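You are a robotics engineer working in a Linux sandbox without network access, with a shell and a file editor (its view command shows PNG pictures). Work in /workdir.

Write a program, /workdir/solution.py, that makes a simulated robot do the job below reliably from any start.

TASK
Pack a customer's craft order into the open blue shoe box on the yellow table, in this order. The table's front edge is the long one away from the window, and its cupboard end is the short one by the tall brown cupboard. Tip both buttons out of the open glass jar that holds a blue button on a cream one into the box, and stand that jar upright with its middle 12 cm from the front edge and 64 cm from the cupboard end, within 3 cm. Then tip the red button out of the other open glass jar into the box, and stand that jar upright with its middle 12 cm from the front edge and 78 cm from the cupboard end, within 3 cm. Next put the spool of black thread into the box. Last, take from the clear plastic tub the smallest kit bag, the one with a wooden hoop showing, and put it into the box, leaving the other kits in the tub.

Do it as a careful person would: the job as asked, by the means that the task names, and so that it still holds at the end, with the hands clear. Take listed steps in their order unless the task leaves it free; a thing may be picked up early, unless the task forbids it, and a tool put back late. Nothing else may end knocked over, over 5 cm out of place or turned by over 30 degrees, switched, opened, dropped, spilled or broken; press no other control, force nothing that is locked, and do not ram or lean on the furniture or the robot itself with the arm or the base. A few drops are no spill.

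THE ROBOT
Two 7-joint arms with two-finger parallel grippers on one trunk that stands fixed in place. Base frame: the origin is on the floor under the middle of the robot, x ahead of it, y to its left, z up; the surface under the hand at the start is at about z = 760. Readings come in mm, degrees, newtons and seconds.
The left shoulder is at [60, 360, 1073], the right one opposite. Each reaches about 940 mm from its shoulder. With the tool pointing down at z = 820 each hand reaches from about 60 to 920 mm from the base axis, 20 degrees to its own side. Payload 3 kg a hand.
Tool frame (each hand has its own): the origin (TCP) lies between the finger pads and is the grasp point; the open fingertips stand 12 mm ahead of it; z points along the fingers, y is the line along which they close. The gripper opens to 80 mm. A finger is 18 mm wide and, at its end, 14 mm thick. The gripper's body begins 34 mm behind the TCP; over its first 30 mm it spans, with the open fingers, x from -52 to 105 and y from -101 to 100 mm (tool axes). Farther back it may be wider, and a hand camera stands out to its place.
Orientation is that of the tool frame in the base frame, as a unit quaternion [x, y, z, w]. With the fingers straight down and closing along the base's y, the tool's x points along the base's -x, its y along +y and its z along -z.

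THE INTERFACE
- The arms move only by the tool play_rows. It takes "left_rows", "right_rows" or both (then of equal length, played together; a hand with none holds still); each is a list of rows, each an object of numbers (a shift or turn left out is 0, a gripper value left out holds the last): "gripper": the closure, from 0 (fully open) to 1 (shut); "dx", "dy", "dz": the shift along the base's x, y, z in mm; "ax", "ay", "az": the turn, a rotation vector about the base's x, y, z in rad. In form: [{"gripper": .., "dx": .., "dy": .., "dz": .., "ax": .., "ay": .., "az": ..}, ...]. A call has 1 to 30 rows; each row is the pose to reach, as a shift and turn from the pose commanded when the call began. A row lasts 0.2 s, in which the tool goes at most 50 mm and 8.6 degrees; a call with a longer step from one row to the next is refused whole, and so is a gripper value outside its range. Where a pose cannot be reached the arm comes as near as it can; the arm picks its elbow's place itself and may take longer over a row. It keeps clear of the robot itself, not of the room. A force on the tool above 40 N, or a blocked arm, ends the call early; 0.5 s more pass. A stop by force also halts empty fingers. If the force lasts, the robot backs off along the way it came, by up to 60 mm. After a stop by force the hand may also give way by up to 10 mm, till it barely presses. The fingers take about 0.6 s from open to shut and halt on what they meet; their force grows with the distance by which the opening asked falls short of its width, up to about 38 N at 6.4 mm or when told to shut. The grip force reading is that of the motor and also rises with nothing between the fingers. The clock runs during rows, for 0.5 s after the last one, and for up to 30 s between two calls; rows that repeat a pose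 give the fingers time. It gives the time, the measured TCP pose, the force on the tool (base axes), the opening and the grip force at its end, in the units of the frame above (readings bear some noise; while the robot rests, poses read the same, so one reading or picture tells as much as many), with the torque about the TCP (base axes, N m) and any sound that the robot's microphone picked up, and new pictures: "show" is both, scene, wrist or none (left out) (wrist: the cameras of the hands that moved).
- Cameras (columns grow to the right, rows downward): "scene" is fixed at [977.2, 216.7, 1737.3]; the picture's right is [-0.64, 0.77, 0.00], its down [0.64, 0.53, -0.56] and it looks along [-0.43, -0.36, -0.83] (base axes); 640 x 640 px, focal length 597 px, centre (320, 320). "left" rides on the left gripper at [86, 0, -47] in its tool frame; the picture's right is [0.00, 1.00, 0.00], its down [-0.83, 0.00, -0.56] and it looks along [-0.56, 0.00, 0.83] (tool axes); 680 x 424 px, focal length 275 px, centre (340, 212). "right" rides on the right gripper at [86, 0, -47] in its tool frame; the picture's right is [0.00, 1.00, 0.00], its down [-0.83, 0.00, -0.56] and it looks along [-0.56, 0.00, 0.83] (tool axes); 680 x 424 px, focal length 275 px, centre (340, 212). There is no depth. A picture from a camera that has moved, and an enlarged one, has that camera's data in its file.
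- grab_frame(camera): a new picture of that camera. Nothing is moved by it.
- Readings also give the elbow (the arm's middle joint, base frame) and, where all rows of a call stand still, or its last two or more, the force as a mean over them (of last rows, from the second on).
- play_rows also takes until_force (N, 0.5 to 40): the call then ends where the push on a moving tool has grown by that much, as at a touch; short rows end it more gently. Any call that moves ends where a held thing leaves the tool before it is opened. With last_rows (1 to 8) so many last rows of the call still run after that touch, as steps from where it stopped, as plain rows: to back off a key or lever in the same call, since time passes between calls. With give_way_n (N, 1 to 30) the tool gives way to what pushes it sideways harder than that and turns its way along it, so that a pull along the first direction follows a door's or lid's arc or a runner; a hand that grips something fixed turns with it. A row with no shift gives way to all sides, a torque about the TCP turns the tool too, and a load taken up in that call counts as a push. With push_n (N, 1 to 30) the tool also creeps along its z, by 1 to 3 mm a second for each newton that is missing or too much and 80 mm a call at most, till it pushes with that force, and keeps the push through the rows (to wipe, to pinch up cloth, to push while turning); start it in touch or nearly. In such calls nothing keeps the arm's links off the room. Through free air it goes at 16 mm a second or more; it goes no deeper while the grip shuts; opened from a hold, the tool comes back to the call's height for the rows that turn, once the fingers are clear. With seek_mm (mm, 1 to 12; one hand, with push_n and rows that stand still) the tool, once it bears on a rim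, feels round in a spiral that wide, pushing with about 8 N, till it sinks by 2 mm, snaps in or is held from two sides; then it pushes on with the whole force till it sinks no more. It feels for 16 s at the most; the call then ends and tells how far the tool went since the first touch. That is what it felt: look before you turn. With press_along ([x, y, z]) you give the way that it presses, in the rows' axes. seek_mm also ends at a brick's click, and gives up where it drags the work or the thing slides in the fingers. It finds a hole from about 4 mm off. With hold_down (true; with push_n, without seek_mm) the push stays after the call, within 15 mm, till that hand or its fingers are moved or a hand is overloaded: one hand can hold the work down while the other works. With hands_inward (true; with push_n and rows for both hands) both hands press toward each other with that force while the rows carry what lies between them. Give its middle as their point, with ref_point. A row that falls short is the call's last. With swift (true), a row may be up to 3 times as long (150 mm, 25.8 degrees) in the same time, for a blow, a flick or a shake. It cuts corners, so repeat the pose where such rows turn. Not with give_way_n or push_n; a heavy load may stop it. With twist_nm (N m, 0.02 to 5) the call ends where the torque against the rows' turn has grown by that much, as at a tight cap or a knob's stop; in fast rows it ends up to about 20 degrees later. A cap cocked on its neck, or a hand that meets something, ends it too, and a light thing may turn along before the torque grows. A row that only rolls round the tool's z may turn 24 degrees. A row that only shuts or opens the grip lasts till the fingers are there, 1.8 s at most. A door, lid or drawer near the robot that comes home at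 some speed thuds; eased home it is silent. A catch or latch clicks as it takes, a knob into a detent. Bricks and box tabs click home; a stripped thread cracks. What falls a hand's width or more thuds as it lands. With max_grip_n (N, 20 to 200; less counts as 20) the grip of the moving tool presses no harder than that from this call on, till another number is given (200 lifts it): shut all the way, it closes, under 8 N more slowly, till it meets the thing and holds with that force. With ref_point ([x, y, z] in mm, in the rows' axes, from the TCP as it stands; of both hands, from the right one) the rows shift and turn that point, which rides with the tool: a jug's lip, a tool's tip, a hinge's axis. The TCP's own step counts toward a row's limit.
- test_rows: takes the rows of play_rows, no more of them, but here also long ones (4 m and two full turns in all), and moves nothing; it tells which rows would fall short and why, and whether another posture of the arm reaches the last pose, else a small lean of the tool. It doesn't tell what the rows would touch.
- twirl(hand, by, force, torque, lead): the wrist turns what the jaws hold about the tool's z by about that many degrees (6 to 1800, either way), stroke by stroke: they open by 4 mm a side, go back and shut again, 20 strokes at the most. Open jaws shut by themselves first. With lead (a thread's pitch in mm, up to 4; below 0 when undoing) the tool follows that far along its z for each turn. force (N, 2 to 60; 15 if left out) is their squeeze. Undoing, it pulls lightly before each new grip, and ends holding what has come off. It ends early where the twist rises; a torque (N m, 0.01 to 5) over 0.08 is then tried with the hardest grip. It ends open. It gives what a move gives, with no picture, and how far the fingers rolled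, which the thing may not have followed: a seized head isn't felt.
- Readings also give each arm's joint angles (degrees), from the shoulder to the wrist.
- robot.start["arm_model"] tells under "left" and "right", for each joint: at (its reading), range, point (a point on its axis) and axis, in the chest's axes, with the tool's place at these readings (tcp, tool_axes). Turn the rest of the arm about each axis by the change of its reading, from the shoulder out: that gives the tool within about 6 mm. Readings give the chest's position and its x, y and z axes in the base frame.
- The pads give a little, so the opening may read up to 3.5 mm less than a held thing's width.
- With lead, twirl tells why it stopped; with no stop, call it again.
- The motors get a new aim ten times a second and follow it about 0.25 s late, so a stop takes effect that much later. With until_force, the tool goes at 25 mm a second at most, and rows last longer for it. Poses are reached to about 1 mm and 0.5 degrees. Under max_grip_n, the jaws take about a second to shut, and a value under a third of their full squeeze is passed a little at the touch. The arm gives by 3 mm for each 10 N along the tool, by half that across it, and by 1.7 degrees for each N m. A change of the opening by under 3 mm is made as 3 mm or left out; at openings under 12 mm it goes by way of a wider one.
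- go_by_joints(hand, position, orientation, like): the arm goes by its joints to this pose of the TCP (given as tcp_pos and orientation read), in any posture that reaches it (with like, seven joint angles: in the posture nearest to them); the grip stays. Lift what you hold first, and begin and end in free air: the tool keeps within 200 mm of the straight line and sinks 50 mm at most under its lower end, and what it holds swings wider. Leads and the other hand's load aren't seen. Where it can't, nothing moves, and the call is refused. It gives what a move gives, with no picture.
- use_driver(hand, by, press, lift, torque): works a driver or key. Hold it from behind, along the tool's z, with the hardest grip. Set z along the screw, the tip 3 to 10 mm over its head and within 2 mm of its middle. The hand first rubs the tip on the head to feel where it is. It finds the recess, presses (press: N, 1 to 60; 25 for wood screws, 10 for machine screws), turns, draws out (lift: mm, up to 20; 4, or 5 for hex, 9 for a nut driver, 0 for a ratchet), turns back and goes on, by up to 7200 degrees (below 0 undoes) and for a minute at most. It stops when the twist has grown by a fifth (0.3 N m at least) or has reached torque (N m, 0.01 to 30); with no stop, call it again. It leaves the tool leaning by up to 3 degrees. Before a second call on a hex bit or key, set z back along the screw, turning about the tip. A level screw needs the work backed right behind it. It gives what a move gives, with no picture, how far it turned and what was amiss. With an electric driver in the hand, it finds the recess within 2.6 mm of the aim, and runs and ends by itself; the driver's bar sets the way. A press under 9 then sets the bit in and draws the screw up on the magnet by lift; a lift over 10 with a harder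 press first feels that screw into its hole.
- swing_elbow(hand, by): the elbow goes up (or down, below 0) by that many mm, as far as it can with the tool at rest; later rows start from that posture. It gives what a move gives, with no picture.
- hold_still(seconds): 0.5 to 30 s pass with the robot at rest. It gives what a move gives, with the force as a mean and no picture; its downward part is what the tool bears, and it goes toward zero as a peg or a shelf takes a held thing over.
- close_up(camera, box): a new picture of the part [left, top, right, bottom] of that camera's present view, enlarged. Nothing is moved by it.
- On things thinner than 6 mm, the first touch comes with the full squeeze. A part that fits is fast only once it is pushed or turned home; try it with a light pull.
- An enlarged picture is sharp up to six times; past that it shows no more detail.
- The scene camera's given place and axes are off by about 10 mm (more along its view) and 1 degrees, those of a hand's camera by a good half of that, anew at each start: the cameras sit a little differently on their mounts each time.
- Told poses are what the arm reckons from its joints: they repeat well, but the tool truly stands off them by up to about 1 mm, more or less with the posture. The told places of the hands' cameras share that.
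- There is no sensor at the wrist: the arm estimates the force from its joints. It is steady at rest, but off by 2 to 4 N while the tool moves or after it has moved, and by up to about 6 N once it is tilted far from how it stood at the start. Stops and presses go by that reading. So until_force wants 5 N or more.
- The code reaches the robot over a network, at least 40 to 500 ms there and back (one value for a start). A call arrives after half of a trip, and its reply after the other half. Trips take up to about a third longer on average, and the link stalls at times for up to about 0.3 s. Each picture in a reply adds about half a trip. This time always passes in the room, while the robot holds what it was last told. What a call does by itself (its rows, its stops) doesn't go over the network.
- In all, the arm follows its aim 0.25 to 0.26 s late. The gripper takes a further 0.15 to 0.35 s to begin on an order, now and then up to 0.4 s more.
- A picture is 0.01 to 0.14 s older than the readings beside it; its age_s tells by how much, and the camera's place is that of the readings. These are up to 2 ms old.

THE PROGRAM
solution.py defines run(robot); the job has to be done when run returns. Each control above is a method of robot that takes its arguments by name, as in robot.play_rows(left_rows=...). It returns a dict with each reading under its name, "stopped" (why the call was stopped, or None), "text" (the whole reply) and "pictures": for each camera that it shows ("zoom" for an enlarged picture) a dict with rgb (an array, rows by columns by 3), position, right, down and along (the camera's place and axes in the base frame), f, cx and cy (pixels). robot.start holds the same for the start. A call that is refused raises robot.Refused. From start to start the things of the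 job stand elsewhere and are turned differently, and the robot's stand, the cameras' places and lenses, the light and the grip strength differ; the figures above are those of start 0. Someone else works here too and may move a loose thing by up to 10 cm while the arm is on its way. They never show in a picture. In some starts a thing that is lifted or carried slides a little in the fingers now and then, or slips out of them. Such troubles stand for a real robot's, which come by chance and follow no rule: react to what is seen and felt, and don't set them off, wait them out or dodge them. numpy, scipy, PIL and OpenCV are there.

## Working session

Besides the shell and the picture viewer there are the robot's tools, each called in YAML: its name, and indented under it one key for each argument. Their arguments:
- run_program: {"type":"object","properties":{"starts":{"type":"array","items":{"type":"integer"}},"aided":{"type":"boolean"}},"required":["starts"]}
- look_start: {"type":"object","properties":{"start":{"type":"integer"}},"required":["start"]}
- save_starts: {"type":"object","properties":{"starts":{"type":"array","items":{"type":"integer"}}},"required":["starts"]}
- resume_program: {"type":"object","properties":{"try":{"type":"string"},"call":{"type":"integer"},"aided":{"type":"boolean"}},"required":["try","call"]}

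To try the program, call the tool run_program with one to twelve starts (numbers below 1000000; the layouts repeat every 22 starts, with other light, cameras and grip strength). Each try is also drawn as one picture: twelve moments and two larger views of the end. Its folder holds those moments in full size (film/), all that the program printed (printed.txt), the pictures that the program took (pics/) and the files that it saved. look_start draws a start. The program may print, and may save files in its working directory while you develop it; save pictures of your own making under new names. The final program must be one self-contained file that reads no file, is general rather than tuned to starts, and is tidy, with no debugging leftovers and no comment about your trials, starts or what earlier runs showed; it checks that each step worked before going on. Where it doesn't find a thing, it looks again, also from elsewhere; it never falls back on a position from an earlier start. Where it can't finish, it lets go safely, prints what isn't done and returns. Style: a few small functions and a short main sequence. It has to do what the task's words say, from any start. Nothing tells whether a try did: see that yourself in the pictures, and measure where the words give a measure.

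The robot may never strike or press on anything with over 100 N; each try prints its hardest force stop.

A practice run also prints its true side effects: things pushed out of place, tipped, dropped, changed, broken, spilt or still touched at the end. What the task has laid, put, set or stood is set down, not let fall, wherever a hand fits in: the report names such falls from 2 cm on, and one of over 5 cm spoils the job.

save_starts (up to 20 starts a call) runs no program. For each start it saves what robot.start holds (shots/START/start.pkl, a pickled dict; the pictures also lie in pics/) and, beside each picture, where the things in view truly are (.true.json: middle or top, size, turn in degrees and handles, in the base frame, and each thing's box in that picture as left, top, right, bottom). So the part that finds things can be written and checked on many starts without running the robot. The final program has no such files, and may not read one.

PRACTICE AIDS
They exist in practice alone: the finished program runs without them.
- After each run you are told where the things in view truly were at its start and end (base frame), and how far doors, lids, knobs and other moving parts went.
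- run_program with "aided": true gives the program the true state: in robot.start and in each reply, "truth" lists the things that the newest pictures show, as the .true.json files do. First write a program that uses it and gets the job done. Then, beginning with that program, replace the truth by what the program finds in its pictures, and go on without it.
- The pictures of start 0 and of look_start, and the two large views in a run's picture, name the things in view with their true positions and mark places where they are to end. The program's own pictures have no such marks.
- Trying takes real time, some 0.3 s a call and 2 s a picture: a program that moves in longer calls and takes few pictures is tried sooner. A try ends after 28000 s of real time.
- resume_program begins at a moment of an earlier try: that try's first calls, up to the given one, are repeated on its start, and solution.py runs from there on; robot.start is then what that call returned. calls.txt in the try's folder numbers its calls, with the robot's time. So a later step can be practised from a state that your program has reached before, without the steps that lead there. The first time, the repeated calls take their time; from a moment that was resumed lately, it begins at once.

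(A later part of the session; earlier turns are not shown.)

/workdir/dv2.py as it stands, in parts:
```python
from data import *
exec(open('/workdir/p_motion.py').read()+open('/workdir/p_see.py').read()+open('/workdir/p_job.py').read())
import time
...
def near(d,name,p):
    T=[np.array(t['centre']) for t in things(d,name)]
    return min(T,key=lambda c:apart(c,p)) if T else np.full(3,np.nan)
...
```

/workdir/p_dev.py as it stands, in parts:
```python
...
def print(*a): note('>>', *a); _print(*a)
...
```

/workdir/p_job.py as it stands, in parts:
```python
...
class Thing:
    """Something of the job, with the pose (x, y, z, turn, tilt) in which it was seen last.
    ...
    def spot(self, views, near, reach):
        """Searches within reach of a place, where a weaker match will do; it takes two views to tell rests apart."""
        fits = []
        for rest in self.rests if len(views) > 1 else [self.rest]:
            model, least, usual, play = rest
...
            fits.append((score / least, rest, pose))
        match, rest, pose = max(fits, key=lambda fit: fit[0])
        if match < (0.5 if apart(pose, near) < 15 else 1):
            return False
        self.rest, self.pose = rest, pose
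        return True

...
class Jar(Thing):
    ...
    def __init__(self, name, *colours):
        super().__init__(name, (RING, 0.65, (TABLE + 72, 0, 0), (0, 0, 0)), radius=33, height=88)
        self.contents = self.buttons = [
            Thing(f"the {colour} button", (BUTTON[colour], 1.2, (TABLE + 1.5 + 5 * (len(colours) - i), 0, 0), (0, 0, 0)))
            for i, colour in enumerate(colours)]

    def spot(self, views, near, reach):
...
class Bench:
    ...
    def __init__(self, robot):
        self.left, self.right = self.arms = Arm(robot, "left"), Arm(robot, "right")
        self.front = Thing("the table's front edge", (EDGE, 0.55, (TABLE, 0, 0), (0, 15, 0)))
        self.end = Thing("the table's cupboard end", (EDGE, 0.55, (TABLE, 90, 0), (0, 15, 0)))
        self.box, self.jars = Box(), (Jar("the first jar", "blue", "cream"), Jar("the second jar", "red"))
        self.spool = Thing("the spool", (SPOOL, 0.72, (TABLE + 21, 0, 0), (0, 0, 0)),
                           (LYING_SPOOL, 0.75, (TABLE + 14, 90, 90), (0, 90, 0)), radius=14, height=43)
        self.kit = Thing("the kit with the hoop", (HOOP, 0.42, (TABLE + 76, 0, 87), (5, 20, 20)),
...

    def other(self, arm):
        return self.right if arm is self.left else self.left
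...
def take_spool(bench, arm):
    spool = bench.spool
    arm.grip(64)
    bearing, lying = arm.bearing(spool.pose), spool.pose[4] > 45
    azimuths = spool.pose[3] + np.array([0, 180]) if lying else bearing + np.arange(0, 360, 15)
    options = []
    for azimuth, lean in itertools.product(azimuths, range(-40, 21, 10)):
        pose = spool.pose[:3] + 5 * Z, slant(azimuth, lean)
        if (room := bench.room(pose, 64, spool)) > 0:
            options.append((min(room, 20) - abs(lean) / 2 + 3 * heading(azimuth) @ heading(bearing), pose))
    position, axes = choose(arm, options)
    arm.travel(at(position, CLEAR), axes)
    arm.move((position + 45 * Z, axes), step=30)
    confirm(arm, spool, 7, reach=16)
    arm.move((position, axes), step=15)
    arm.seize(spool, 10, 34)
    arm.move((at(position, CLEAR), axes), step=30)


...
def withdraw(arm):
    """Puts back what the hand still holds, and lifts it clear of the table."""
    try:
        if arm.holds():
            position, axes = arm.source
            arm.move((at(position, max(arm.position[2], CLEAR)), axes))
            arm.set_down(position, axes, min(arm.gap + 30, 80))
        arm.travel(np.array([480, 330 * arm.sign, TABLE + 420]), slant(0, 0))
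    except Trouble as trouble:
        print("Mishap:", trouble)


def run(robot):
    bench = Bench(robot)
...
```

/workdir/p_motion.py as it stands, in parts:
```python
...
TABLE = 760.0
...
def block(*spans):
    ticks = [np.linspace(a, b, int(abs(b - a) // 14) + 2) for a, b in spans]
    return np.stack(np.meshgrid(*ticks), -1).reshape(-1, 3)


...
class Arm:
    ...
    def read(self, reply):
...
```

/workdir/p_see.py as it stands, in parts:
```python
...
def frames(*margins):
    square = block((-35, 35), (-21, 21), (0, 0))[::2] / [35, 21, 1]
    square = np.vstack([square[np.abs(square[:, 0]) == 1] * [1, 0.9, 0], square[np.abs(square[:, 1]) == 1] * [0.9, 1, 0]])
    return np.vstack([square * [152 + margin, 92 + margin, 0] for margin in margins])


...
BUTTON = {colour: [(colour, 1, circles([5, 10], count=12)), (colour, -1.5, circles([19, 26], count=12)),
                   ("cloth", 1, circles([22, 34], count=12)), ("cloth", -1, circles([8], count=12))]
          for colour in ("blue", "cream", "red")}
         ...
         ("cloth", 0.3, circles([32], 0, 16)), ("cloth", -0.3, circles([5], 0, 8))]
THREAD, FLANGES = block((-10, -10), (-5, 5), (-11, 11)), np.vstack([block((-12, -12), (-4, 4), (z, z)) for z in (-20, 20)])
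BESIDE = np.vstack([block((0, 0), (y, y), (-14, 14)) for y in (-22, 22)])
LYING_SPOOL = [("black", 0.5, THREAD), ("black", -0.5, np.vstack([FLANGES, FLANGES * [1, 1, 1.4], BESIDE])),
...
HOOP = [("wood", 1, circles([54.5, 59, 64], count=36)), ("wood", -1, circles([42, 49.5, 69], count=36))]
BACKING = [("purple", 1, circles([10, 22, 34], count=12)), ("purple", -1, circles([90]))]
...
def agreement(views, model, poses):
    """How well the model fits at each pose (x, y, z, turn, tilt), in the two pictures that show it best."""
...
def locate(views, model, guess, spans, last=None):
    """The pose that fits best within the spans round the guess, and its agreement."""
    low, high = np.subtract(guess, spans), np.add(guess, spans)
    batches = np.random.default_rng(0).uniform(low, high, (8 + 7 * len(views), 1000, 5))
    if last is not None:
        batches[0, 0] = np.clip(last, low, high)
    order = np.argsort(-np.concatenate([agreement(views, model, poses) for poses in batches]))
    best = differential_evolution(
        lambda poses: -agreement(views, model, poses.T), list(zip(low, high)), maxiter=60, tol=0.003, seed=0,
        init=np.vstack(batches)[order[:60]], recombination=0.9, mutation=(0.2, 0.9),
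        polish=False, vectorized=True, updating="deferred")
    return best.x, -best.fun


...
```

```bash
cd /workdir && python - <<'EOF'
s=open('p_job.py').read()
s=s.replace("itertools.product(azimuths, range(-40, 21, 10))","itertools.product(azimuths, range(-40, 31, 10))")
s=s.replace('''            pose, score = locate(views, model, [*near[:2], *usual], [*np.broadcast_to(reach, 2), *play], self.pose)
''','''            spans = [*np.broadcast_to(reach, 2), *play]
            pose, score = locate(views, model, [*near[:2], *usual], spans, self.pose)
''')
s=s.replace('''        self.contents = self.buttons = [
            Thing(f"the {colour} button", (BUTTON[colour], 1.2, (TABLE + 1.5 + 5 * (len(colours) - i), 0, 0), (0, 0, 0)))
            for i, colour in enumerate(colours)]
''','''        tops = TABLE + 1.5 + 5 * np.arange(len(colours), 0, -1)
        self.contents = self.buttons = [Thing(f"the {colour} button", (BUTTON[colour], 1.2, (top, 0, 0), (0, 0, 0)))
                                        for colour, top in zip(colours, tops)]
''')
s=s.replace('''                         (HOOP, 0.36, (TABLE + 35, 90, 0), (25, 90, 40)), (BACKING, 0.7, (TABLE + 25, 0, 0), (0, 0, 0)))
''','''                         (HOOP, 0.36, (TABLE + 35, 90, 0), (25, 90, 40)),
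                         (BACKING, 0.7, (TABLE + 25, 0, 0), (0, 0, 0)))
''')
s=s.replace('''    except Trouble as trouble:
        print("Mishap:", trouble)


def run''','''    except (Trouble, arm.robot.Refused) as trouble:
        print("Mishap:", trouble)


def run''')
open('p_job.py','w').write(s)
s=open('p_see.py').read()
s=s.replace('''    square = np.vstack([square[np.abs(square[:, 0]) == 1] * [1, 0.9, 0], square[np.abs(square[:, 1]) == 1] * [0.9, 1, 0]])
    return np.vstack([square * [152 + margin, 92 + margin, 0] for margin in margins])
''','''    ends, sides = square[np.abs(square[:, 0]) == 1] * [1, 0.9, 0], square[np.abs(square[:, 1]) == 1] * [0.9, 1, 0]
    return np.vstack([np.vstack([ends, sides]) * [152 + margin, 92 + margin, 0] for margin in margins])
''')
s=s.replace('''THREAD, FLANGES = block((-10, -10), (-5, 5), (-11, 11)), np.vstack([block((-12, -12), (-4, 4), (z, z)) for z in (-20, 20)])
''','''THREAD = block((-10, -10), (-5, 5), (-11, 11))
FLANGES = np.vstack([block((-12, -12), (-4, 4), (z, z)) for z in (-20, 20)])
''')
s=s.replace('"""The pose that fits best within the spans round the guess, and its agreement."""','"""The pose that fits best within the spans round the guess, and its agreement; the last pose is tried too."""')
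open('p_see.py','w').write(s)
EOF
cat p_motion.py p_see.py p_job.py > final.py; awk 'length>120{print FILENAME": "FNR": "length}' final.py; wc -l final.py; python -m pyflakes final.py 2>&1 | head; cat p_motion.py p_see.py p_job.py p_dev.py > solution.py; python -c "import ast;ast.parse(open('solution.py').read())"
```

```text
740 final.py
python3.13: No module named pyflakes
```

run_program:
  starts: [22,26,27,29,45,46,50,52,53,56,58,62]
  aided: true

```text
start 22: the program ran to its end; ended at 235 s after 124 calls; force stops 0; side effects: none; picture: runs/034_start22/film.png
truly, at the start (base frame, mm): tall jam jar middle [650.0, 120.0, 804.0], turned -90.0 degrees; shoe box middle [542.0, -140.0, 818.0], turned 83.0 degrees; coat button middle [650.0, 120.0, 771.0], turned -90.0 degrees; yellow table top [550.0, 320.0, 760.0], turned -90.0 degrees; tall jam jar middle [690.0, 250.0, 804.0], turned -90.0 degrees; coat button middle [690.0, 250.0, 766.0], turned -90.0 degrees; thread spool middle [771.0, 38.0, 781.0], turned -11.0 degrees; stock shoe box top [542.0, -140.0, 764.0], turned 83.0 degrees; dream catcher kit middle [759.0, -414.0, 860.0], turned -90.0 degrees; colouring kit middle [813.0, -384.0, 891.0], turned -91.0 degrees
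truly, at the end (base frame, mm): tall jam jar middle [506.0, 97.0, 804.0], turned -90.0 degrees; shoe box middle [542.0, -140.0, 818.0], turned 83.0 degrees; coat button middle [579.0, -165.0, 766.0], turned -61.0 degrees; coat button middle [577.0, -26.0, 766.0], turned -110.0 degrees; yellow table top [550.0, 320.0, 760.0], turned -90.0 degrees; tall jam jar middle [505.0, 239.0, 804.0], turned -90.0 degrees; coat button middle [601.0, -193.0, 766.0], turned 117.0 degrees; thread spool middle [578.0, -89.0, 785.0], turned 6.0 degrees; stock shoe box top [542.0, -140.0, 764.0], turned 83.0 degrees; dream catcher kit middle [535.0, -180.0, 776.0]; colouring kit middle [813.0, -383.0, 891.0], turned -91.0 degrees; scratch art kit middle [783.0, -418.0, 867.0], turned -91.0 degrees
truly, parts that move: button tin lid turns from 0 (shut) to 110 (open) degrees: -0 at the start, -0 to -0 on the way, -0 at the end
Done: finding the things
Done: emptying and standing the first jar
Done: emptying and standing the second jar
Done: packing the spool
Done: packing the kit

start 26: the program ran to its end; ended at 251 s after 125 calls; force stops 0; side effects: none; picture: runs/034_start26/film.png
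truly, at the start (base frame, mm): tall jam jar middle [650.0, 220.0, 804.0], turned -90.0 degrees; shoe box middle [525.0, -42.0, 818.0], turned 92.0 degrees; coat button middle [650.0, 220.0, 771.0], turned -90.0 degrees; yellow table top [550.0, 420.0, 760.0], turned -90.0 degrees; tall jam jar middle [690.0, 350.0, 804.0], turned -90.0 degrees; coat button middle [690.0, 350.0, 766.0], turned -90.0 degrees; thread spool middle [696.0, 72.0, 781.0], turned -128.0 degrees; stock shoe box top [525.0, -42.0, 764.0], turned 92.0 degrees; dream catcher kit middle [759.0, -314.0, 860.0], turned -90.0 degrees
truly, at the end (base frame, mm): tall jam jar middle [506.0, 195.0, 804.0], turned -90.0 degrees; shoe box middle [525.0, -42.0, 818.0], turned 92.0 degrees; coat button middle [561.0, -73.0, 766.0], turned 97.0 degrees; coat button middle [606.0, -118.0, 766.0], turned 143.0 degrees; yellow table top [550.0, 420.0, 760.0], turned -90.0 degrees; tall jam jar middle [506.0, 340.0, 804.0], turned -90.0 degrees; coat button middle [446.0, 0.0, 766.0], turned 59.0 degrees; thread spool middle [552.0, 23.0, 785.0], turned 28.0 degrees; stock shoe box top [525.0, -42.0, 764.0], turned 92.0 degrees; dream catcher kit middle [528.0, -80.0, 776.0]; scratch art kit middle [783.0, -318.0, 867.0], turned -91.0 degrees; colouring kit middle [813.0, -283.0, 891.0], turned -91.0 degrees
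truly, parts that move: left stock cupboard door turns from 0 (shut) to 92 (open) degrees: 0 at the start, 0 to 0 on the way, 0 at the end; kitchen scale tare button slides from 0 (shut) to 2 (open) mm: -0 at the start, -0 to -0 on the way, -0 at the end
Done: finding the things
Done: emptying and standing the first jar
Done: emptying and standing the second jar
Done: packing the spool
Done: packing the kit

start 27: the program ran to its end; ended at 171 s after 106 calls; force stops 0; side effects: jar stock tipped; jar stock was dropped, not set down; picture: runs/034_start27/film.png
truly, at the start (base frame, mm): tall jam jar middle [650.0, 120.0, 804.0], turned -90.0 degrees; shoe box middle [512.0, -284.0, 818.0], turned 91.0 degrees; coat button middle [650.0, 120.0, 771.0], turned -90.0 degrees; yellow table top [550.0, 320.0, 760.0], turned -90.0 degrees; tall jam jar middle [690.0, 250.0, 804.0], turned -90.0 degrees; coat button middle [690.0, 250.0, 766.0], turned -90.0 degrees; thread spool middle [728.0, -45.0, 781.0], turned -46.0 degrees; stock shoe box top [512.0, -284.0, 764.0], turned 91.0 degrees; dream catcher kit middle [759.0, -414.0, 860.0], turned -90.0 degrees
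truly, at the end (base frame, mm): tall jam jar middle [724.0, 94.0, 792.0], turned -113.0 degrees; shoe box middle [512.0, -284.0, 818.0], turned 91.0 degrees; coat button middle [712.0, 94.0, 769.0], turned -147.0 degrees; coat button middle [705.0, 102.0, 772.0], turned -162.0 degrees; yellow table top [550.0, 320.0, 760.0], turned -90.0 degrees; tall jam jar middle [690.0, 250.0, 804.0], turned -90.0 degrees; coat button middle [690.0, 250.0, 766.0], turned -90.0 degrees; thread spool middle [728.0, -45.0, 781.0], turned -46.0 degrees; stock shoe box top [512.0, -284.0, 764.0], turned 91.0 degrees; dream catcher kit middle [759.0, -414.0, 860.0], turned -90.0 degrees; colouring kit middle [813.0, -384.0, 891.0], turned -91.0 degrees; scratch art kit middle [783.0, -418.0, 867.0], turned -91.0 degrees
Done: finding the things
Mishap: stopped in row 5 (left hand): the held thing left the tool; the commanded pose is now the measured one
Mishap: the first jar is not to be seen
Mishap: the first jar is not to be seen
Mishap: the first jar is not to be seen
Mishap: the first jar is not to be seen
Not done: emptying and standing the first jar; emptying and standing the second jar; packing the spool; packing the kit

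start 29: the program ran to its end; ended at 268 s after 140 calls; force stops 0; side effects: none; picture: runs/034_start29/film.png
truly, at the start (base frame, mm): tall jam jar middle [600.0, 220.0, 804.0], turned -90.0 degrees; shoe box middle [490.0, -38.0, 818.0], turned 92.0 degrees; coat button middle [600.0, 220.0, 771.0], turned -90.0 degrees; yellow table top [500.0, 420.0, 760.0], turned -90.0 degrees; tall jam jar middle [640.0, 350.0, 804.0], turned -90.0 degrees; coat button middle [640.0, 350.0, 766.0], turned -90.0 degrees; thread spool middle [687.0, 171.0, 781.0], turned 102.0 degrees; stock shoe box top [490.0, -38.0, 764.0], turned 92.0 degrees; dream catcher kit middle [709.0, -314.0, 860.0], turned -90.0 degrees; colouring kit middle [763.0, -284.0, 891.0], turned -91.0 degrees
truly, at the end (base frame, mm): tall jam jar middle [457.0, 198.0, 804.0], turned -90.0 degrees; shoe box middle [490.0, -38.0, 818.0], turned 92.0 degrees; coat button middle [566.0, 21.0, 766.0], turned 96.0 degrees; coat button middle [527.0, -90.0, 766.0], turned -51.0 degrees; yellow table top [500.0, 420.0, 760.0], turned -90.0 degrees; tall jam jar middle [456.0, 338.0, 804.0], turned -90.0 degrees; coat button middle [504.0, -9.0, 766.0], turned -118.0 degrees; thread spool middle [519.0, 21.0, 785.0], turned 121.0 degrees; stock shoe box top [490.0, -38.0, 764.0], turned 92.0 degrees; dream catcher kit middle [488.0, -79.0, 775.0]; scratch art kit middle [733.0, -318.0, 867.0], turned -91.0 degrees; colouring kit middle [763.0, -283.0, 890.0], turned -91.0 degrees; lolly stick kit middle [780.0, -320.0, 871.0], turned -89.0 degrees
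truly, parts that move: left stock cupboard door turns from 0 (shut) to 92 (open) degrees: 0 at the start, 0 to 0 on the way, 0 at the end; button tin lid turns from 0 (shut) to 110 (open) degrees: -0 at the start, -0 to -0 on the way, -0 at the end
Done: finding the things
Done: emptying and standing the first jar
Done: emptying and standing the second jar
Done: packing the spool
Mishap: the kit does not stand free
Done: packing the kit

start 45: the program ran to its end; ended at 246 s after 135 calls; force stops 0; side effects: none; picture: runs/034_start45/film.png
truly, at the start (base frame, mm): tall jam jar middle [600.0, 170.0, 804.0], turned -90.0 degrees; shoe box middle [480.0, -130.0, 818.0], turned -90.0 degrees; coat button middle [600.0, 170.0, 771.0], turned -90.0 degrees; yellow table top [500.0, 370.0, 760.0], turned -90.0 degrees; tall jam jar middle [640.0, 300.0, 804.0], turned -90.0 degrees; coat button middle [640.0, 300.0, 766.0], turned -90.0 degrees; thread spool middle [703.0, 111.0, 781.0], turned 113.0 degrees; stock shoe box top [480.0, -130.0, 764.0], turned -90.0 degrees; dream catcher kit middle [709.0, -364.0, 860.0], turned -90.0 degrees
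truly, at the end (base frame, mm): tall jam jar middle [457.0, 145.0, 804.0], turned -90.0 degrees; shoe box middle [480.0, -130.0, 818.0], turned -90.0 degrees; coat button middle [510.0, -164.0, 766.0], turned -92.0 degrees; coat button middle [516.0, -268.0, 766.0], turned 116.0 degrees; yellow table top [500.0, 370.0, 760.0], turned -90.0 degrees; tall jam jar middle [455.0, 287.0, 804.0], turned -90.0 degrees; coat button middle [550.0, -174.0, 766.0], turned -113.0 degrees; thread spool middle [512.0, -72.0, 785.0], turned 124.0 degrees; stock shoe box top [480.0, -130.0, 764.0], turned -90.0 degrees; dream catcher kit middle [480.0, -168.0, 775.0]; colouring kit middle [763.0, -333.0, 891.0], turned -91.0 degrees; scratch art kit middle [734.0, -368.0, 867.0], turned -91.0 degrees; lolly stick kit middle [780.0, -370.0, 871.0], turned -89.0 degrees
truly, parts that move: left stock cupboard door turns from 0 (shut) to 92 (open) degrees: 0 at the start, 0 to 0 on the way, 0 at the end; kitchen scale tare button slides from 0 (shut) to 2 (open) mm: -0 at the start, -0 to -0 on the way, -0 at the end; button tin lid turns from 0 (shut) to 110 (open) degrees: -0 at the start, -0 to -0 on the way, -0 at the end
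Done: finding the things
Done: emptying and standing the first jar
Done: emptying and standing the second jar
Mishap: the spool is not where it was
Done: packing the spool
Done: packing the kit

start 46: the program ran to its end; ended at 278 s after 125 calls; force stops 0; side effects: none; picture: runs/034_start46/film.png
truly, at the start (base frame, mm): tall jam jar middle [700.0, 170.0, 804.0], turned -90.0 degrees; shoe box middle [591.0, -74.0, 818.0], turned 86.0 degrees; coat button middle [700.0, 170.0, 771.0], turned -90.0 degrees; yellow table top [600.0, 370.0, 760.0], turned -90.0 degrees; tall jam jar middle [740.0, 300.0, 804.0], turned -90.0 degrees; coat button middle [740.0, 300.0, 766.0], turned -90.0 degrees; thread spool middle [797.0, 128.0, 781.0], turned -27.0 degrees; stock shoe box top [591.0, -74.0, 764.0], turned 86.0 degrees; dream catcher kit middle [809.0, -364.0, 860.0], turned -90.0 degrees
truly, at the end (base frame, mm): tall jam jar middle [554.0, 150.0, 804.0], turned -90.0 degrees; shoe box middle [591.0, -74.0, 818.0], turned 86.0 degrees; coat button middle [659.0, -227.0, 778.0], turned 27.0 degrees; coat button middle [629.0, -111.0, 766.0], turned -19.0 degrees; yellow table top [600.0, 370.0, 760.0], turned -90.0 degrees; tall jam jar middle [554.0, 288.0, 804.0], turned -90.0 degrees; coat button middle [664.0, -108.0, 766.0], turned 161.0 degrees; thread spool middle [625.0, -11.0, 785.0], turned -13.0 degrees; stock shoe box top [591.0, -74.0, 764.0], turned 86.0 degrees; dream catcher kit middle [596.0, -125.0, 775.0]
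truly, parts that move: kitchen scale tare button slides from 0 (shut) to 2 (open) mm: -0 at the start, -0 to -0 on the way, -0 at the end; button tin lid turns from 0 (shut) to 110 (open) degrees: -0 at the start, -0 to -0 on the way, -0 at the end
Done: finding the things
Done: emptying and standing the first jar
Done: emptying and standing the second jar
Done: packing the spool
Done: packing the kit

start 50: the program ran to its end; ended at 249 s after 125 calls; force stops 0; side effects: none; picture: runs/034_start50/film.png
truly, at the start (base frame, mm): tall jam jar middle [650.0, 120.0, 804.0], turned -90.0 degrees; shoe box middle [513.0, -143.0, 818.0], turned 69.0 degrees; coat button middle [650.0, 120.0, 771.0], turned -90.0 degrees; coat button middle [650.0, 120.0, 766.0], turned -90.0 degrees; yellow table top [550.0, 320.0, 760.0], turned -90.0 degrees; tall jam jar middle [690.0, 250.0, 804.0], turned -90.0 degrees; coat button middle [690.0, 250.0, 766.0], turned -90.0 degrees; thread spool middle [754.0, 86.0, 781.0], turned -135.0 degrees; stock shoe box top [513.0, -143.0, 764.0], turned 69.0 degrees; dream catcher kit middle [759.0, -414.0, 860.0], turned -90.0 degrees; colouring kit middle [813.0, -384.0, 891.0], turned -91.0 degrees; scratch art kit middle [783.0, -418.0, 867.0], turned -91.0 degrees; handwritten price card middle [959.0, -453.0, 1021.0], turned -90.0 degrees; lolly stick kit middle [829.0, -420.0, 871.0], turned -89.0 degrees; navy fabric pack middle [763.0, -168.0, 773.0], turned -85.0 degrees
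truly, at the end (base frame, mm): tall jam jar middle [505.0, 96.0, 804.0], turned -90.0 degrees; shoe box middle [513.0, -143.0, 818.0], turned 69.0 degrees; coat button middle [428.0, -146.0, 766.0], turned 65.0 degrees; coat button middle [542.0, -190.0, 766.0], turned -53.0 degrees; yellow table top [550.0, 320.0, 760.0], turned -90.0 degrees; tall jam jar middle [505.0, 236.0, 804.0], turned -90.0 degrees; coat button middle [624.0, -85.0, 778.0], turned 40.0 degrees; thread spool middle [564.0, -93.0, 785.0], turned -138.0 degrees; stock shoe box top [513.0, -143.0, 764.0], turned 69.0 degrees; dream catcher kit middle [503.0, -182.0, 775.0]; colouring kit middle [813.0, -383.0, 891.0], turned -91.0 degrees; scratch art kit middle [783.0, -418.0, 867.0], turned -91.0 degrees
truly, parts that move: button tin lid turns from 0 (shut) to 110 (open) degrees: -0 at the start, -0 to -0 on the way, -0 at the end
Done: finding the things
Done: emptying and standing the first jar
Done: emptying and standing the second jar
Done: packing the spool
Done: packing the kit

start 52: the program ran to its end; ended at 255 s after 124 calls; force stops 0; side effects: none; picture: runs/034_start52/film.png
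truly, at the start (base frame, mm): tall jam jar middle [650.0, 170.0, 804.0], turned -90.0 degrees; shoe box middle [530.0, -130.0, 818.0], turned -90.0 degrees; coat button middle [650.0, 170.0, 771.0], turned -90.0 degrees; coat button middle [650.0, 170.0, 766.0], turned -90.0 degrees; yellow table top [550.0, 370.0, 760.0], turned -90.0 degrees; tall jam jar middle [690.0, 300.0, 804.0], turned -90.0 degrees; coat button middle [690.0, 300.0, 766.0], turned -90.0 degrees; thread spool middle [730.0, 149.0, 781.0], turned -137.0 degrees; stock shoe box top [530.0, -130.0, 764.0], turned -90.0 degrees; dream catcher kit middle [759.0, -364.0, 860.0], turned -90.0 degrees; colouring kit middle [813.0, -334.0, 891.0], turned -91.0 degrees
truly, at the end (base frame, mm): tall jam jar middle [506.0, 147.0, 804.0], turned -90.0 degrees; shoe box middle [530.0, -130.0, 818.0], turned -90.0 degrees; coat button middle [556.0, -168.0, 766.0], turned -56.0 degrees; coat button middle [606.0, -190.0, 766.0], turned -74.0 degrees; yellow table top [550.0, 370.0, 760.0], turned -90.0 degrees; tall jam jar middle [506.0, 288.0, 804.0], turned -90.0 degrees; coat button middle [601.0, -269.0, 766.0], turned -72.0 degrees; thread spool middle [558.0, -59.0, 785.0], turned -119.0 degrees; stock shoe box top [530.0, -130.0, 764.0], turned -90.0 degrees; dream catcher kit middle [541.0, -175.0, 775.0]; scratch art kit middle [783.0, -368.0, 867.0], turned -91.0 degrees; colouring kit middle [813.0, -333.0, 891.0], turned -91.0 degrees
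truly, parts that move: kitchen scale tare button slides from 0 (shut) to 2 (open) mm: -0 at the start, -0 to -0 on the way, -0 at the end; button tin lid turns from 0 (shut) to 110 (open) degrees: -0 at the start, -0 to -0 on the way, -0 at the end
Done: finding the things
Done: emptying and standing the first jar
Done: emptying and standing the second jar
Done: packing the spool
Done: packing the kit

start 53: the program ran to its end; ended at 247 s after 125 calls; force stops 0; side effects: none; picture: runs/034_start53/film.png
truly, at the start (base frame, mm): tall jam jar middle [700.0, 220.0, 804.0], turned -90.0 degrees; shoe box middle [581.0, -54.0, 818.0], turned 89.0 degrees; coat button middle [700.0, 220.0, 771.0], turned -90.0 degrees; yellow table top [600.0, 420.0, 760.0], turned -90.0 degrees; tall jam jar middle [740.0, 350.0, 804.0], turned -90.0 degrees; coat button middle [740.0, 350.0, 766.0], turned -90.0 degrees; thread spool middle [802.0, 193.0, 781.0], turned -12.0 degrees; stock shoe box top [581.0, -54.0, 764.0], turned 89.0 degrees; dream catcher kit middle [809.0, -314.0, 860.0], turned -90.0 degrees
truly, at the end (base frame, mm): tall jam jar middle [553.0, 197.0, 804.0], turned -90.0 degrees; shoe box middle [581.0, -54.0, 818.0], turned 89.0 degrees; coat button middle [614.0, -65.0, 766.0], turned -7.0 degrees; coat button middle [645.0, -171.0, 766.0], turned 57.0 degrees; yellow table top [600.0, 420.0, 760.0], turned -90.0 degrees; tall jam jar middle [554.0, 338.0, 804.0], turned -90.0 degrees; coat button middle [662.0, -195.0, 778.0], turned -68.0 degrees; thread spool middle [611.0, 21.0, 785.0], turned 1.0 degrees; stock shoe box top [581.0, -54.0, 764.0], turned 89.0 degrees; dream catcher kit middle [577.0,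 -90.0, 776.0]
truly, parts that move: button tin lid turns from 0 (shut) to 110 (open) degrees: -0 at the start, -0 to -0 on the way, -0 at the end
Done: finding the things
Done: emptying and standing the first jar
Done: emptying and standing the second jar
Done: packing the spool
Done: packing the kit

start 56: the program ran to its end; ended at 249 s after 124 calls; force stops 0; side effects: none; picture: runs/034_start56/film.png
truly, at the start (base frame, mm): tall jam jar middle [650.0, 120.0, 804.0], turned -90.0 degrees; shoe box middle [530.0, -158.0, 818.0], turned 92.0 degrees; coat button middle [650.0, 120.0, 771.0], turned -90.0 degrees; coat button middle [650.0, 120.0, 766.0], turned -90.0 degrees; yellow table top [550.0, 320.0, 760.0], turned -90.0 degrees; tall jam jar middle [690.0, 250.0, 804.0], turned -90.0 degrees; coat button middle [690.0, 250.0, 766.0], turned -90.0 degrees; thread spool middle [717.0, 49.0, 781.0], turned 163.0 degrees; stock shoe box top [530.0, -158.0, 764.0], turned 92.0 degrees; dream catcher kit middle [759.0, -414.0, 860.0], turned -90.0 degrees; colouring kit middle [813.0, -384.0, 891.0], turned -91.0 degrees; weighing bowl middle [735.0, 430.0, 783.0], turned -90.0 degrees; scratch art kit middle [783.0, -418.0, 867.0], turned -91.0 degrees; navy fabric pack middle [763.0, -168.0, 773.0], turned -85.0 degrees
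truly, at the end (base frame, mm): tall jam jar middle [505.0, 98.0, 804.0], turned -90.0 degrees; shoe box middle [530.0, -158.0, 818.0], turned 92.0 degrees; coat button middle [587.0, -196.0, 766.0], turned 16.0 degrees; coat button middle [585.0, -233.0, 766.0], turned 102.0 degrees; yellow table top [550.0, 320.0, 760.0], turned -90.0 degrees; tall jam jar middle [507.0, 237.0, 804.0], turned -90.0 degrees; coat button middle [555.0, -189.0, 766.0], turned 124.0 degrees; thread spool middle [562.0, -94.0, 785.0], turned 176.0 degrees; stock shoe box top [530.0, -158.0, 764.0], turned 92.0 degrees; dream catcher kit middle [521.0, -189.0, 777.0]; colouring kit middle [813.0, -383.0, 891.0], turned -91.0 degrees; scratch art kit middle [783.0, -418.0, 867.0], turned -91.0 degrees
truly, parts that move: button tin lid turns from 0 (shut) to 110 (open) degrees: -0 at the start, -0 to -0 on the way, -0 at the end
Done: finding the things
Done: emptying and standing the first jar
Done: emptying and standing the second jar
Done: packing the spool
Done: packing the kit

start 58: the program ran to its end; ended at 260 s after 137 calls; force stops 0; side effects: none; picture: runs/034_start58/film.png
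truly, at the start (base frame, mm): tall jam jar middle [650.0, 220.0, 804.0], turned -90.0 degrees; shoe box middle [530.0, -80.0, 818.0], turned -90.0 degrees; coat button middle [650.0, 220.0, 771.0], turned -90.0 degrees; coat button middle [650.0, 220.0, 766.0], turned -90.0 degrees; yellow table top [550.0, 420.0, 760.0], turned -90.0 degrees; tall jam jar middle [690.0, 350.0, 804.0], turned -90.0 degrees; coat button middle [690.0, 350.0, 766.0], turned -90.0 degrees; thread spool middle [711.0, 78.0, 781.0], turned -134.0 degrees; stock shoe box top [530.0, -80.0, 764.0], turned -90.0 degrees; dream catcher kit middle [759.0, -314.0, 860.0], turned -90.0 degrees; colouring kit middle [813.0, -284.0, 891.0], turned -91.0 degrees; scratch art kit middle [784.0, -318.0, 867.0], turned -91.0 degrees; navy fabric pack middle [763.0, -68.0, 773.0], turned -85.0 degrees
truly, at the end (base frame, mm): tall jam jar middle [505.0, 188.0, 804.0], turned -90.0 degrees; shoe box middle [530.0, -80.0, 818.0], turned -90.0 degrees; coat button middle [555.0, -127.0, 766.0], turned -59.0 degrees; coat button middle [604.0, -86.0, 766.0], turned -66.0 degrees; yellow table top [550.0, 420.0, 760.0], turned -90.0 degrees; tall jam jar middle [503.0, 338.0, 804.0], turned -90.0 degrees; coat button middle [593.0, -125.0, 766.0], turned -92.0 degrees; thread spool middle [559.0, -10.0, 785.0], turned -103.0 degrees; stock shoe box top [530.0, -80.0, 764.0], turned -90.0 degrees; dream catcher kit middle [530.0, -120.0, 775.0]; scratch art kit middle [783.0, -318.0, 867.0], turned -91.0 degrees; colouring kit middle [813.0, -283.0, 891.0], turned -91.0 degrees
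truly, parts that move: left stock cupboard door turns from 0 (shut) to 92 (open) degrees: 0 at the start, 0 to 0 on the way, 0 at the end
Done: finding the things
Done: emptying and standing the first jar
Done: emptying and standing the second jar
Mishap: the spool is not where it was
Done: packing the spool
Done: packing the kit

start 62: the program ran to its end; ended at 266 s after 125 calls; force stops 0; side effects: none; picture: runs/034_start62/film.png
truly, at the start (base frame, mm): tall jam jar middle [700.0, 220.0, 804.0], turned -90.0 degrees; shoe box middle [580.0, -80.0, 818.0], turned -90.0 degrees; coat button middle [700.0, 220.0, 771.0], turned -90.0 degrees; yellow table top [600.0, 420.0, 760.0], turned -90.0 degrees; tall jam jar middle [740.0, 350.0, 804.0], turned -90.0 degrees; coat button middle [740.0, 350.0, 766.0], turned -90.0 degrees; thread spool middle [741.0, 51.0, 781.0], turned -22.0 degrees; stock shoe box top [580.0, -80.0, 764.0], turned -90.0 degrees; dream catcher kit middle [809.0, -314.0, 860.0], turned -90.0 degrees
truly, at the end (base frame, mm): tall jam jar middle [554.0, 198.0, 804.0], turned -90.0 degrees; shoe box middle [580.0, -80.0, 818.0], turned -90.0 degrees; coat button middle [594.0, -74.0, 766.0], turned -111.0 degrees; coat button middle [617.0, -137.0, 766.0], turned -101.0 degrees; yellow table top [600.0, 420.0, 760.0], turned -90.0 degrees; tall jam jar middle [553.0, 338.0, 804.0], turned -90.0 degrees; coat button middle [582.0, -137.0, 766.0], turned -90.0 degrees; thread spool middle [597.0, -22.0, 785.0], turned 122.0 degrees; stock shoe box top [580.0, -80.0, 764.0], turned -90.0 degrees; dream catcher kit middle [572.0, -129.0, 775.0]
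Done: finding the things
Done: emptying and standing the first jar
Done: emptying and standing the second jar
Done: packing the spool
Done: packing the kit
```

```bash
cd /workdir; cat runs/034_start27/log.txt | cut -c1-220 | head -60; ls runs/034_start27 runs/034_start27/film; cat runs/034_start27/printed.txt | tail -30
```

```text
#1 survey-scan go_b r t=1.6 p=[547,-248,1102] Fz=-1.2 gap=79.9/0.0 q=[5,-2,1,115,15,79,47] 
#2 survey-scan look right jar[650,120,804] box[512,-284,818] button[650,120,771] button[650,120,766] jar[690,250,804] button[690,250,766] spool[728,-45,781] kit[759,-414,860]t8
#3 survey-scan go_b r t=3.2 p=[573,-200,1057] Fz=1.4 gap=79.9/0.0 q=[10,-2,7,124,-1,54,18] 
#4 survey-scan look right
#5 survey-scan go_b r t=5.4 p=[542,-261,1089] Fz=1.3 gap=79.9/0.1 q=[9,-6,3,121,-5,71,-34] 
#6 survey-scan look right
#7 survey-scan go_b r t=6.8 p=[520,-400,1105] Fz=1.8 gap=79.9/0.1 q=[3,-6,-2,119,-15,83,-39] 
#8 survey-scan look right
#9 survey-scan go_b l t=9.5 p=[548,247,1103] Fz=2.5 gap=79.9/0.1 q=[5,-2,2,115,15,79,48] 
#10 survey-scan look left
#11 survey-scan go_b l t=11.2 p=[573,200,1058] Fz=0.9 gap=79.9/0.0 q=[10,-2,7,125,0,53,17] 
#12 survey-scan look left
#13 survey-scan go_b l t=13.4 p=[543,260,1090] Fz=0.4 gap=79.9/0.1 q=[9,-5,3,121,-5,72,-34] 
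#14 survey-scan look left
#15 survey-scan go_b l t=14.7 p=[520,400,1105] Fz=-0.8 gap=79.9/0.0 q=[3,-6,-1,119,-15,83,-39] 
#16 survey-scan look left
    SPOT the box [513,-284,876,91,0] s=0.50 err=[1,0] dyaw=-0.0
    SPOT the blue button [651,121,772,0,0] s=2.00 err=[1,1]
    SPOT the first jar [651,120,832,0,0] s=1.26 err=[1,0]
    SPOT the red button [691,249,766,0,0] s=1.99 err=[1,-1]
    SPOT the second jar [691,250,832,0,0] s=1.18 err=[1,0]
    SPOT the spool [728,-44,781,0,0] s=1.15 err=[0,1]
    SPOT the spool [720,-35,774,125,90] s=1.23 err=[-8,10]
    SPOT the kit with the hoop [756,-403,835,-2,95] s=0.65 err=[-3,11]
    SPOT the kit with the hoop [776,-415,818,62,34] s=0.43 err=[17,-1]
    SPOT the kit with the hoop [831,-463,785,0,0] s=0.15 err=[72,-49]
    SPOT the table's front edge [386,200,760,0,0] s=0.97 err=-4 turn=-0.1
    SPOT the table's cupboard end [560,-542,760,90,0] s=0.73 err=-2 turn=89.8
#17 survey-scan go_b r t=47.3 p=[528,-255,1141] Fz=-0.8 gap=79.9/0.0 q=[5,-4,3,111,10,89,31] 
#18 survey-scan look right
#19 survey-scan go_b r t=49.3 p=[561,-269,1089] Fz=1.3 gap=79.9/0.0 q=[7,-9,2,127,1,57,-10] 
#20 survey-scan look right
#21 survey-scan go_b r t=51.3 p=[568,-295,1125] Fz=1.2 gap=79.9/0.1 q=[9,-5,1,116,-8,74,-57] 
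#22 survey-scan look right
#23 survey-scan go_b r t=52.7 p=[524,-414,1144] Fz=2.6 gap=79.9/0.2 q=[4,-11,-2,119,-20,81,-58] 
#24 survey-scan look right
#25 survey-scan go_b l t=57.1 p=[556,229,1141] Fz=0.2 gap=79.9/0.0 q=[3,-5,4,114,19,77,67] 
#26 survey-scan look left
#27 survey-scan go_b l t=58.6 p=[561,131,1089] Fz=2.2 gap=79.9/0.1 q=[11,-1,13,118,-3,60,46] 
#28 survey-scan look left
#29 survey-scan go_b l t=61.0 p=[504,241,1126] Fz=0.5 gap=79.9/0.1 q=[9,-12,5,122,-1,78,-14] 
#30 survey-scan look left
#31 survey-scan go_b l t=62.3 p=[507,396,1144] Fz=1.1 gap=79.9/0.1 q=[2,-7,-2,113,-9,93,-24] 
#32 survey-scan look left
    SPOT the box [514,-284,876,91,0] s=0.54 err=[2,0] dyaw=0.2
>> Done: finding the things
#33 stand_by-find go_b r t=72.9 p=[378,-657,1292] Fz=-0.1 gap=79.9/0.0 q=[-21,-18,-22,103,6,98,-111] 
#34 stand_by-find look right
    SPOT the box [514,-283,876,90,0] s=0.76 err=[2,1] dyaw=-0.8
#35 take_jar-find go_b l t=75.2 p=[597,168,995] Fz=0.1 gap=79.9/0.0 q=[12,7,7,122,0,47,-23] 
#36 take_jar-find look left
    SPOT the blue button [651,122,772,0,0] s=1.90 err=[1,2]
    SPOT the first jar [651,121,832,0,0] s=1.29 err=[1,1]
#37 empty_jar-take_jar go_b l t=78.7 p=[635,177,985] Fz=1.2 gap=79.9/0.1 q=[0,11,10,123,69,45,-118] 
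#38 empty_jar-take_jar play l t=80.5 p=[638,167,881] Fz=2.0 gap=79.9/0.0 q=[2,24,9,120,79,41,-132] 
#39 take_jar-confirm look left
    SPOT the blue button [648,122,772,0,0] s=1.97 err=[-2,2]
#40 empty_jar-take_jar play l t=82.0 p=[651,122,843] Fz=2.1 gap=79.9/0.1 q=[5,32,11,114,83,36,-133] 
#41 take_jar-confirm look left
    SPOT the blue button [649,119,772,0,0] s=1.93 err=[-1,-1]
runs/034_start27:
002_survey-scan.pkl
004_survey-scan.pkl
006_survey-scan.pkl
008_survey-scan.pkl
00_start.pkl
010_survey-scan.pkl
012_survey-scan.pkl
014_survey-scan.pkl
016_survey-scan.pkl
018_survey-scan.pkl
020_survey-scan.pkl
022_survey-scan.pkl
024_survey-scan.pkl
026_survey-scan.pkl
028_survey-scan.pkl
030_survey-scan.pkl
032_survey-scan.pkl
034_stand_by-find.pkl
036_take_jar-find.pkl
039_take_jar-confirm.pkl
041_take_jar-confirm.pkl
045_stand_by-find.pkl
047_pour-confirm.pkl
060_stand_jar-find.pkl
062_stand_jar-find.pkl
064_stand_jar-find.pkl
066_stand_jar-find.pkl
068_stand_jar-find.pkl
070_stand_by-find.pkl
072_take_jar-find.pkl
074_take_jar-find.pkl
076_take_jar-find.pkl
078_take_jar-find.pkl
080_take_jar-find.pkl
082_stand_by-find.pkl
084_take_jar-find.pkl
086_take_jar-find.pkl
088_take_jar-find.pkl
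090_take_jar-find.pkl
092_take_jar-find.pkl
094_stand_by-find.pkl
096_take_jar-find.pkl
098_take_jar-find.pkl
100_take_jar-find.pkl
102_take_jar-find.pkl
104_take_jar-find.pkl
calls.txt
film
film.png
log.txt
pics
printed.txt
solution.py

runs/034_start27/film:
00_0s.png
01_11s.png
02_53s.png
03_59s.png
04_79s.png
05_92s.png
06_103s.png
07_116s.png
08_132s.png
09_141s.png
10_157s.png
11_171s.png
Done: finding the things
Mishap: stopped in row 5 (left hand): the held thing left the tool; the commanded pose is now the measured one
Mishap: the first jar is not to be seen
Mishap: the first jar is not to be seen
Mishap: the first jar is not to be seen
Mishap: the first jar is not to be seen
Not done: emptying and standing the first jar; emptying and standing the second jar; packing the spool; packing the kit
```

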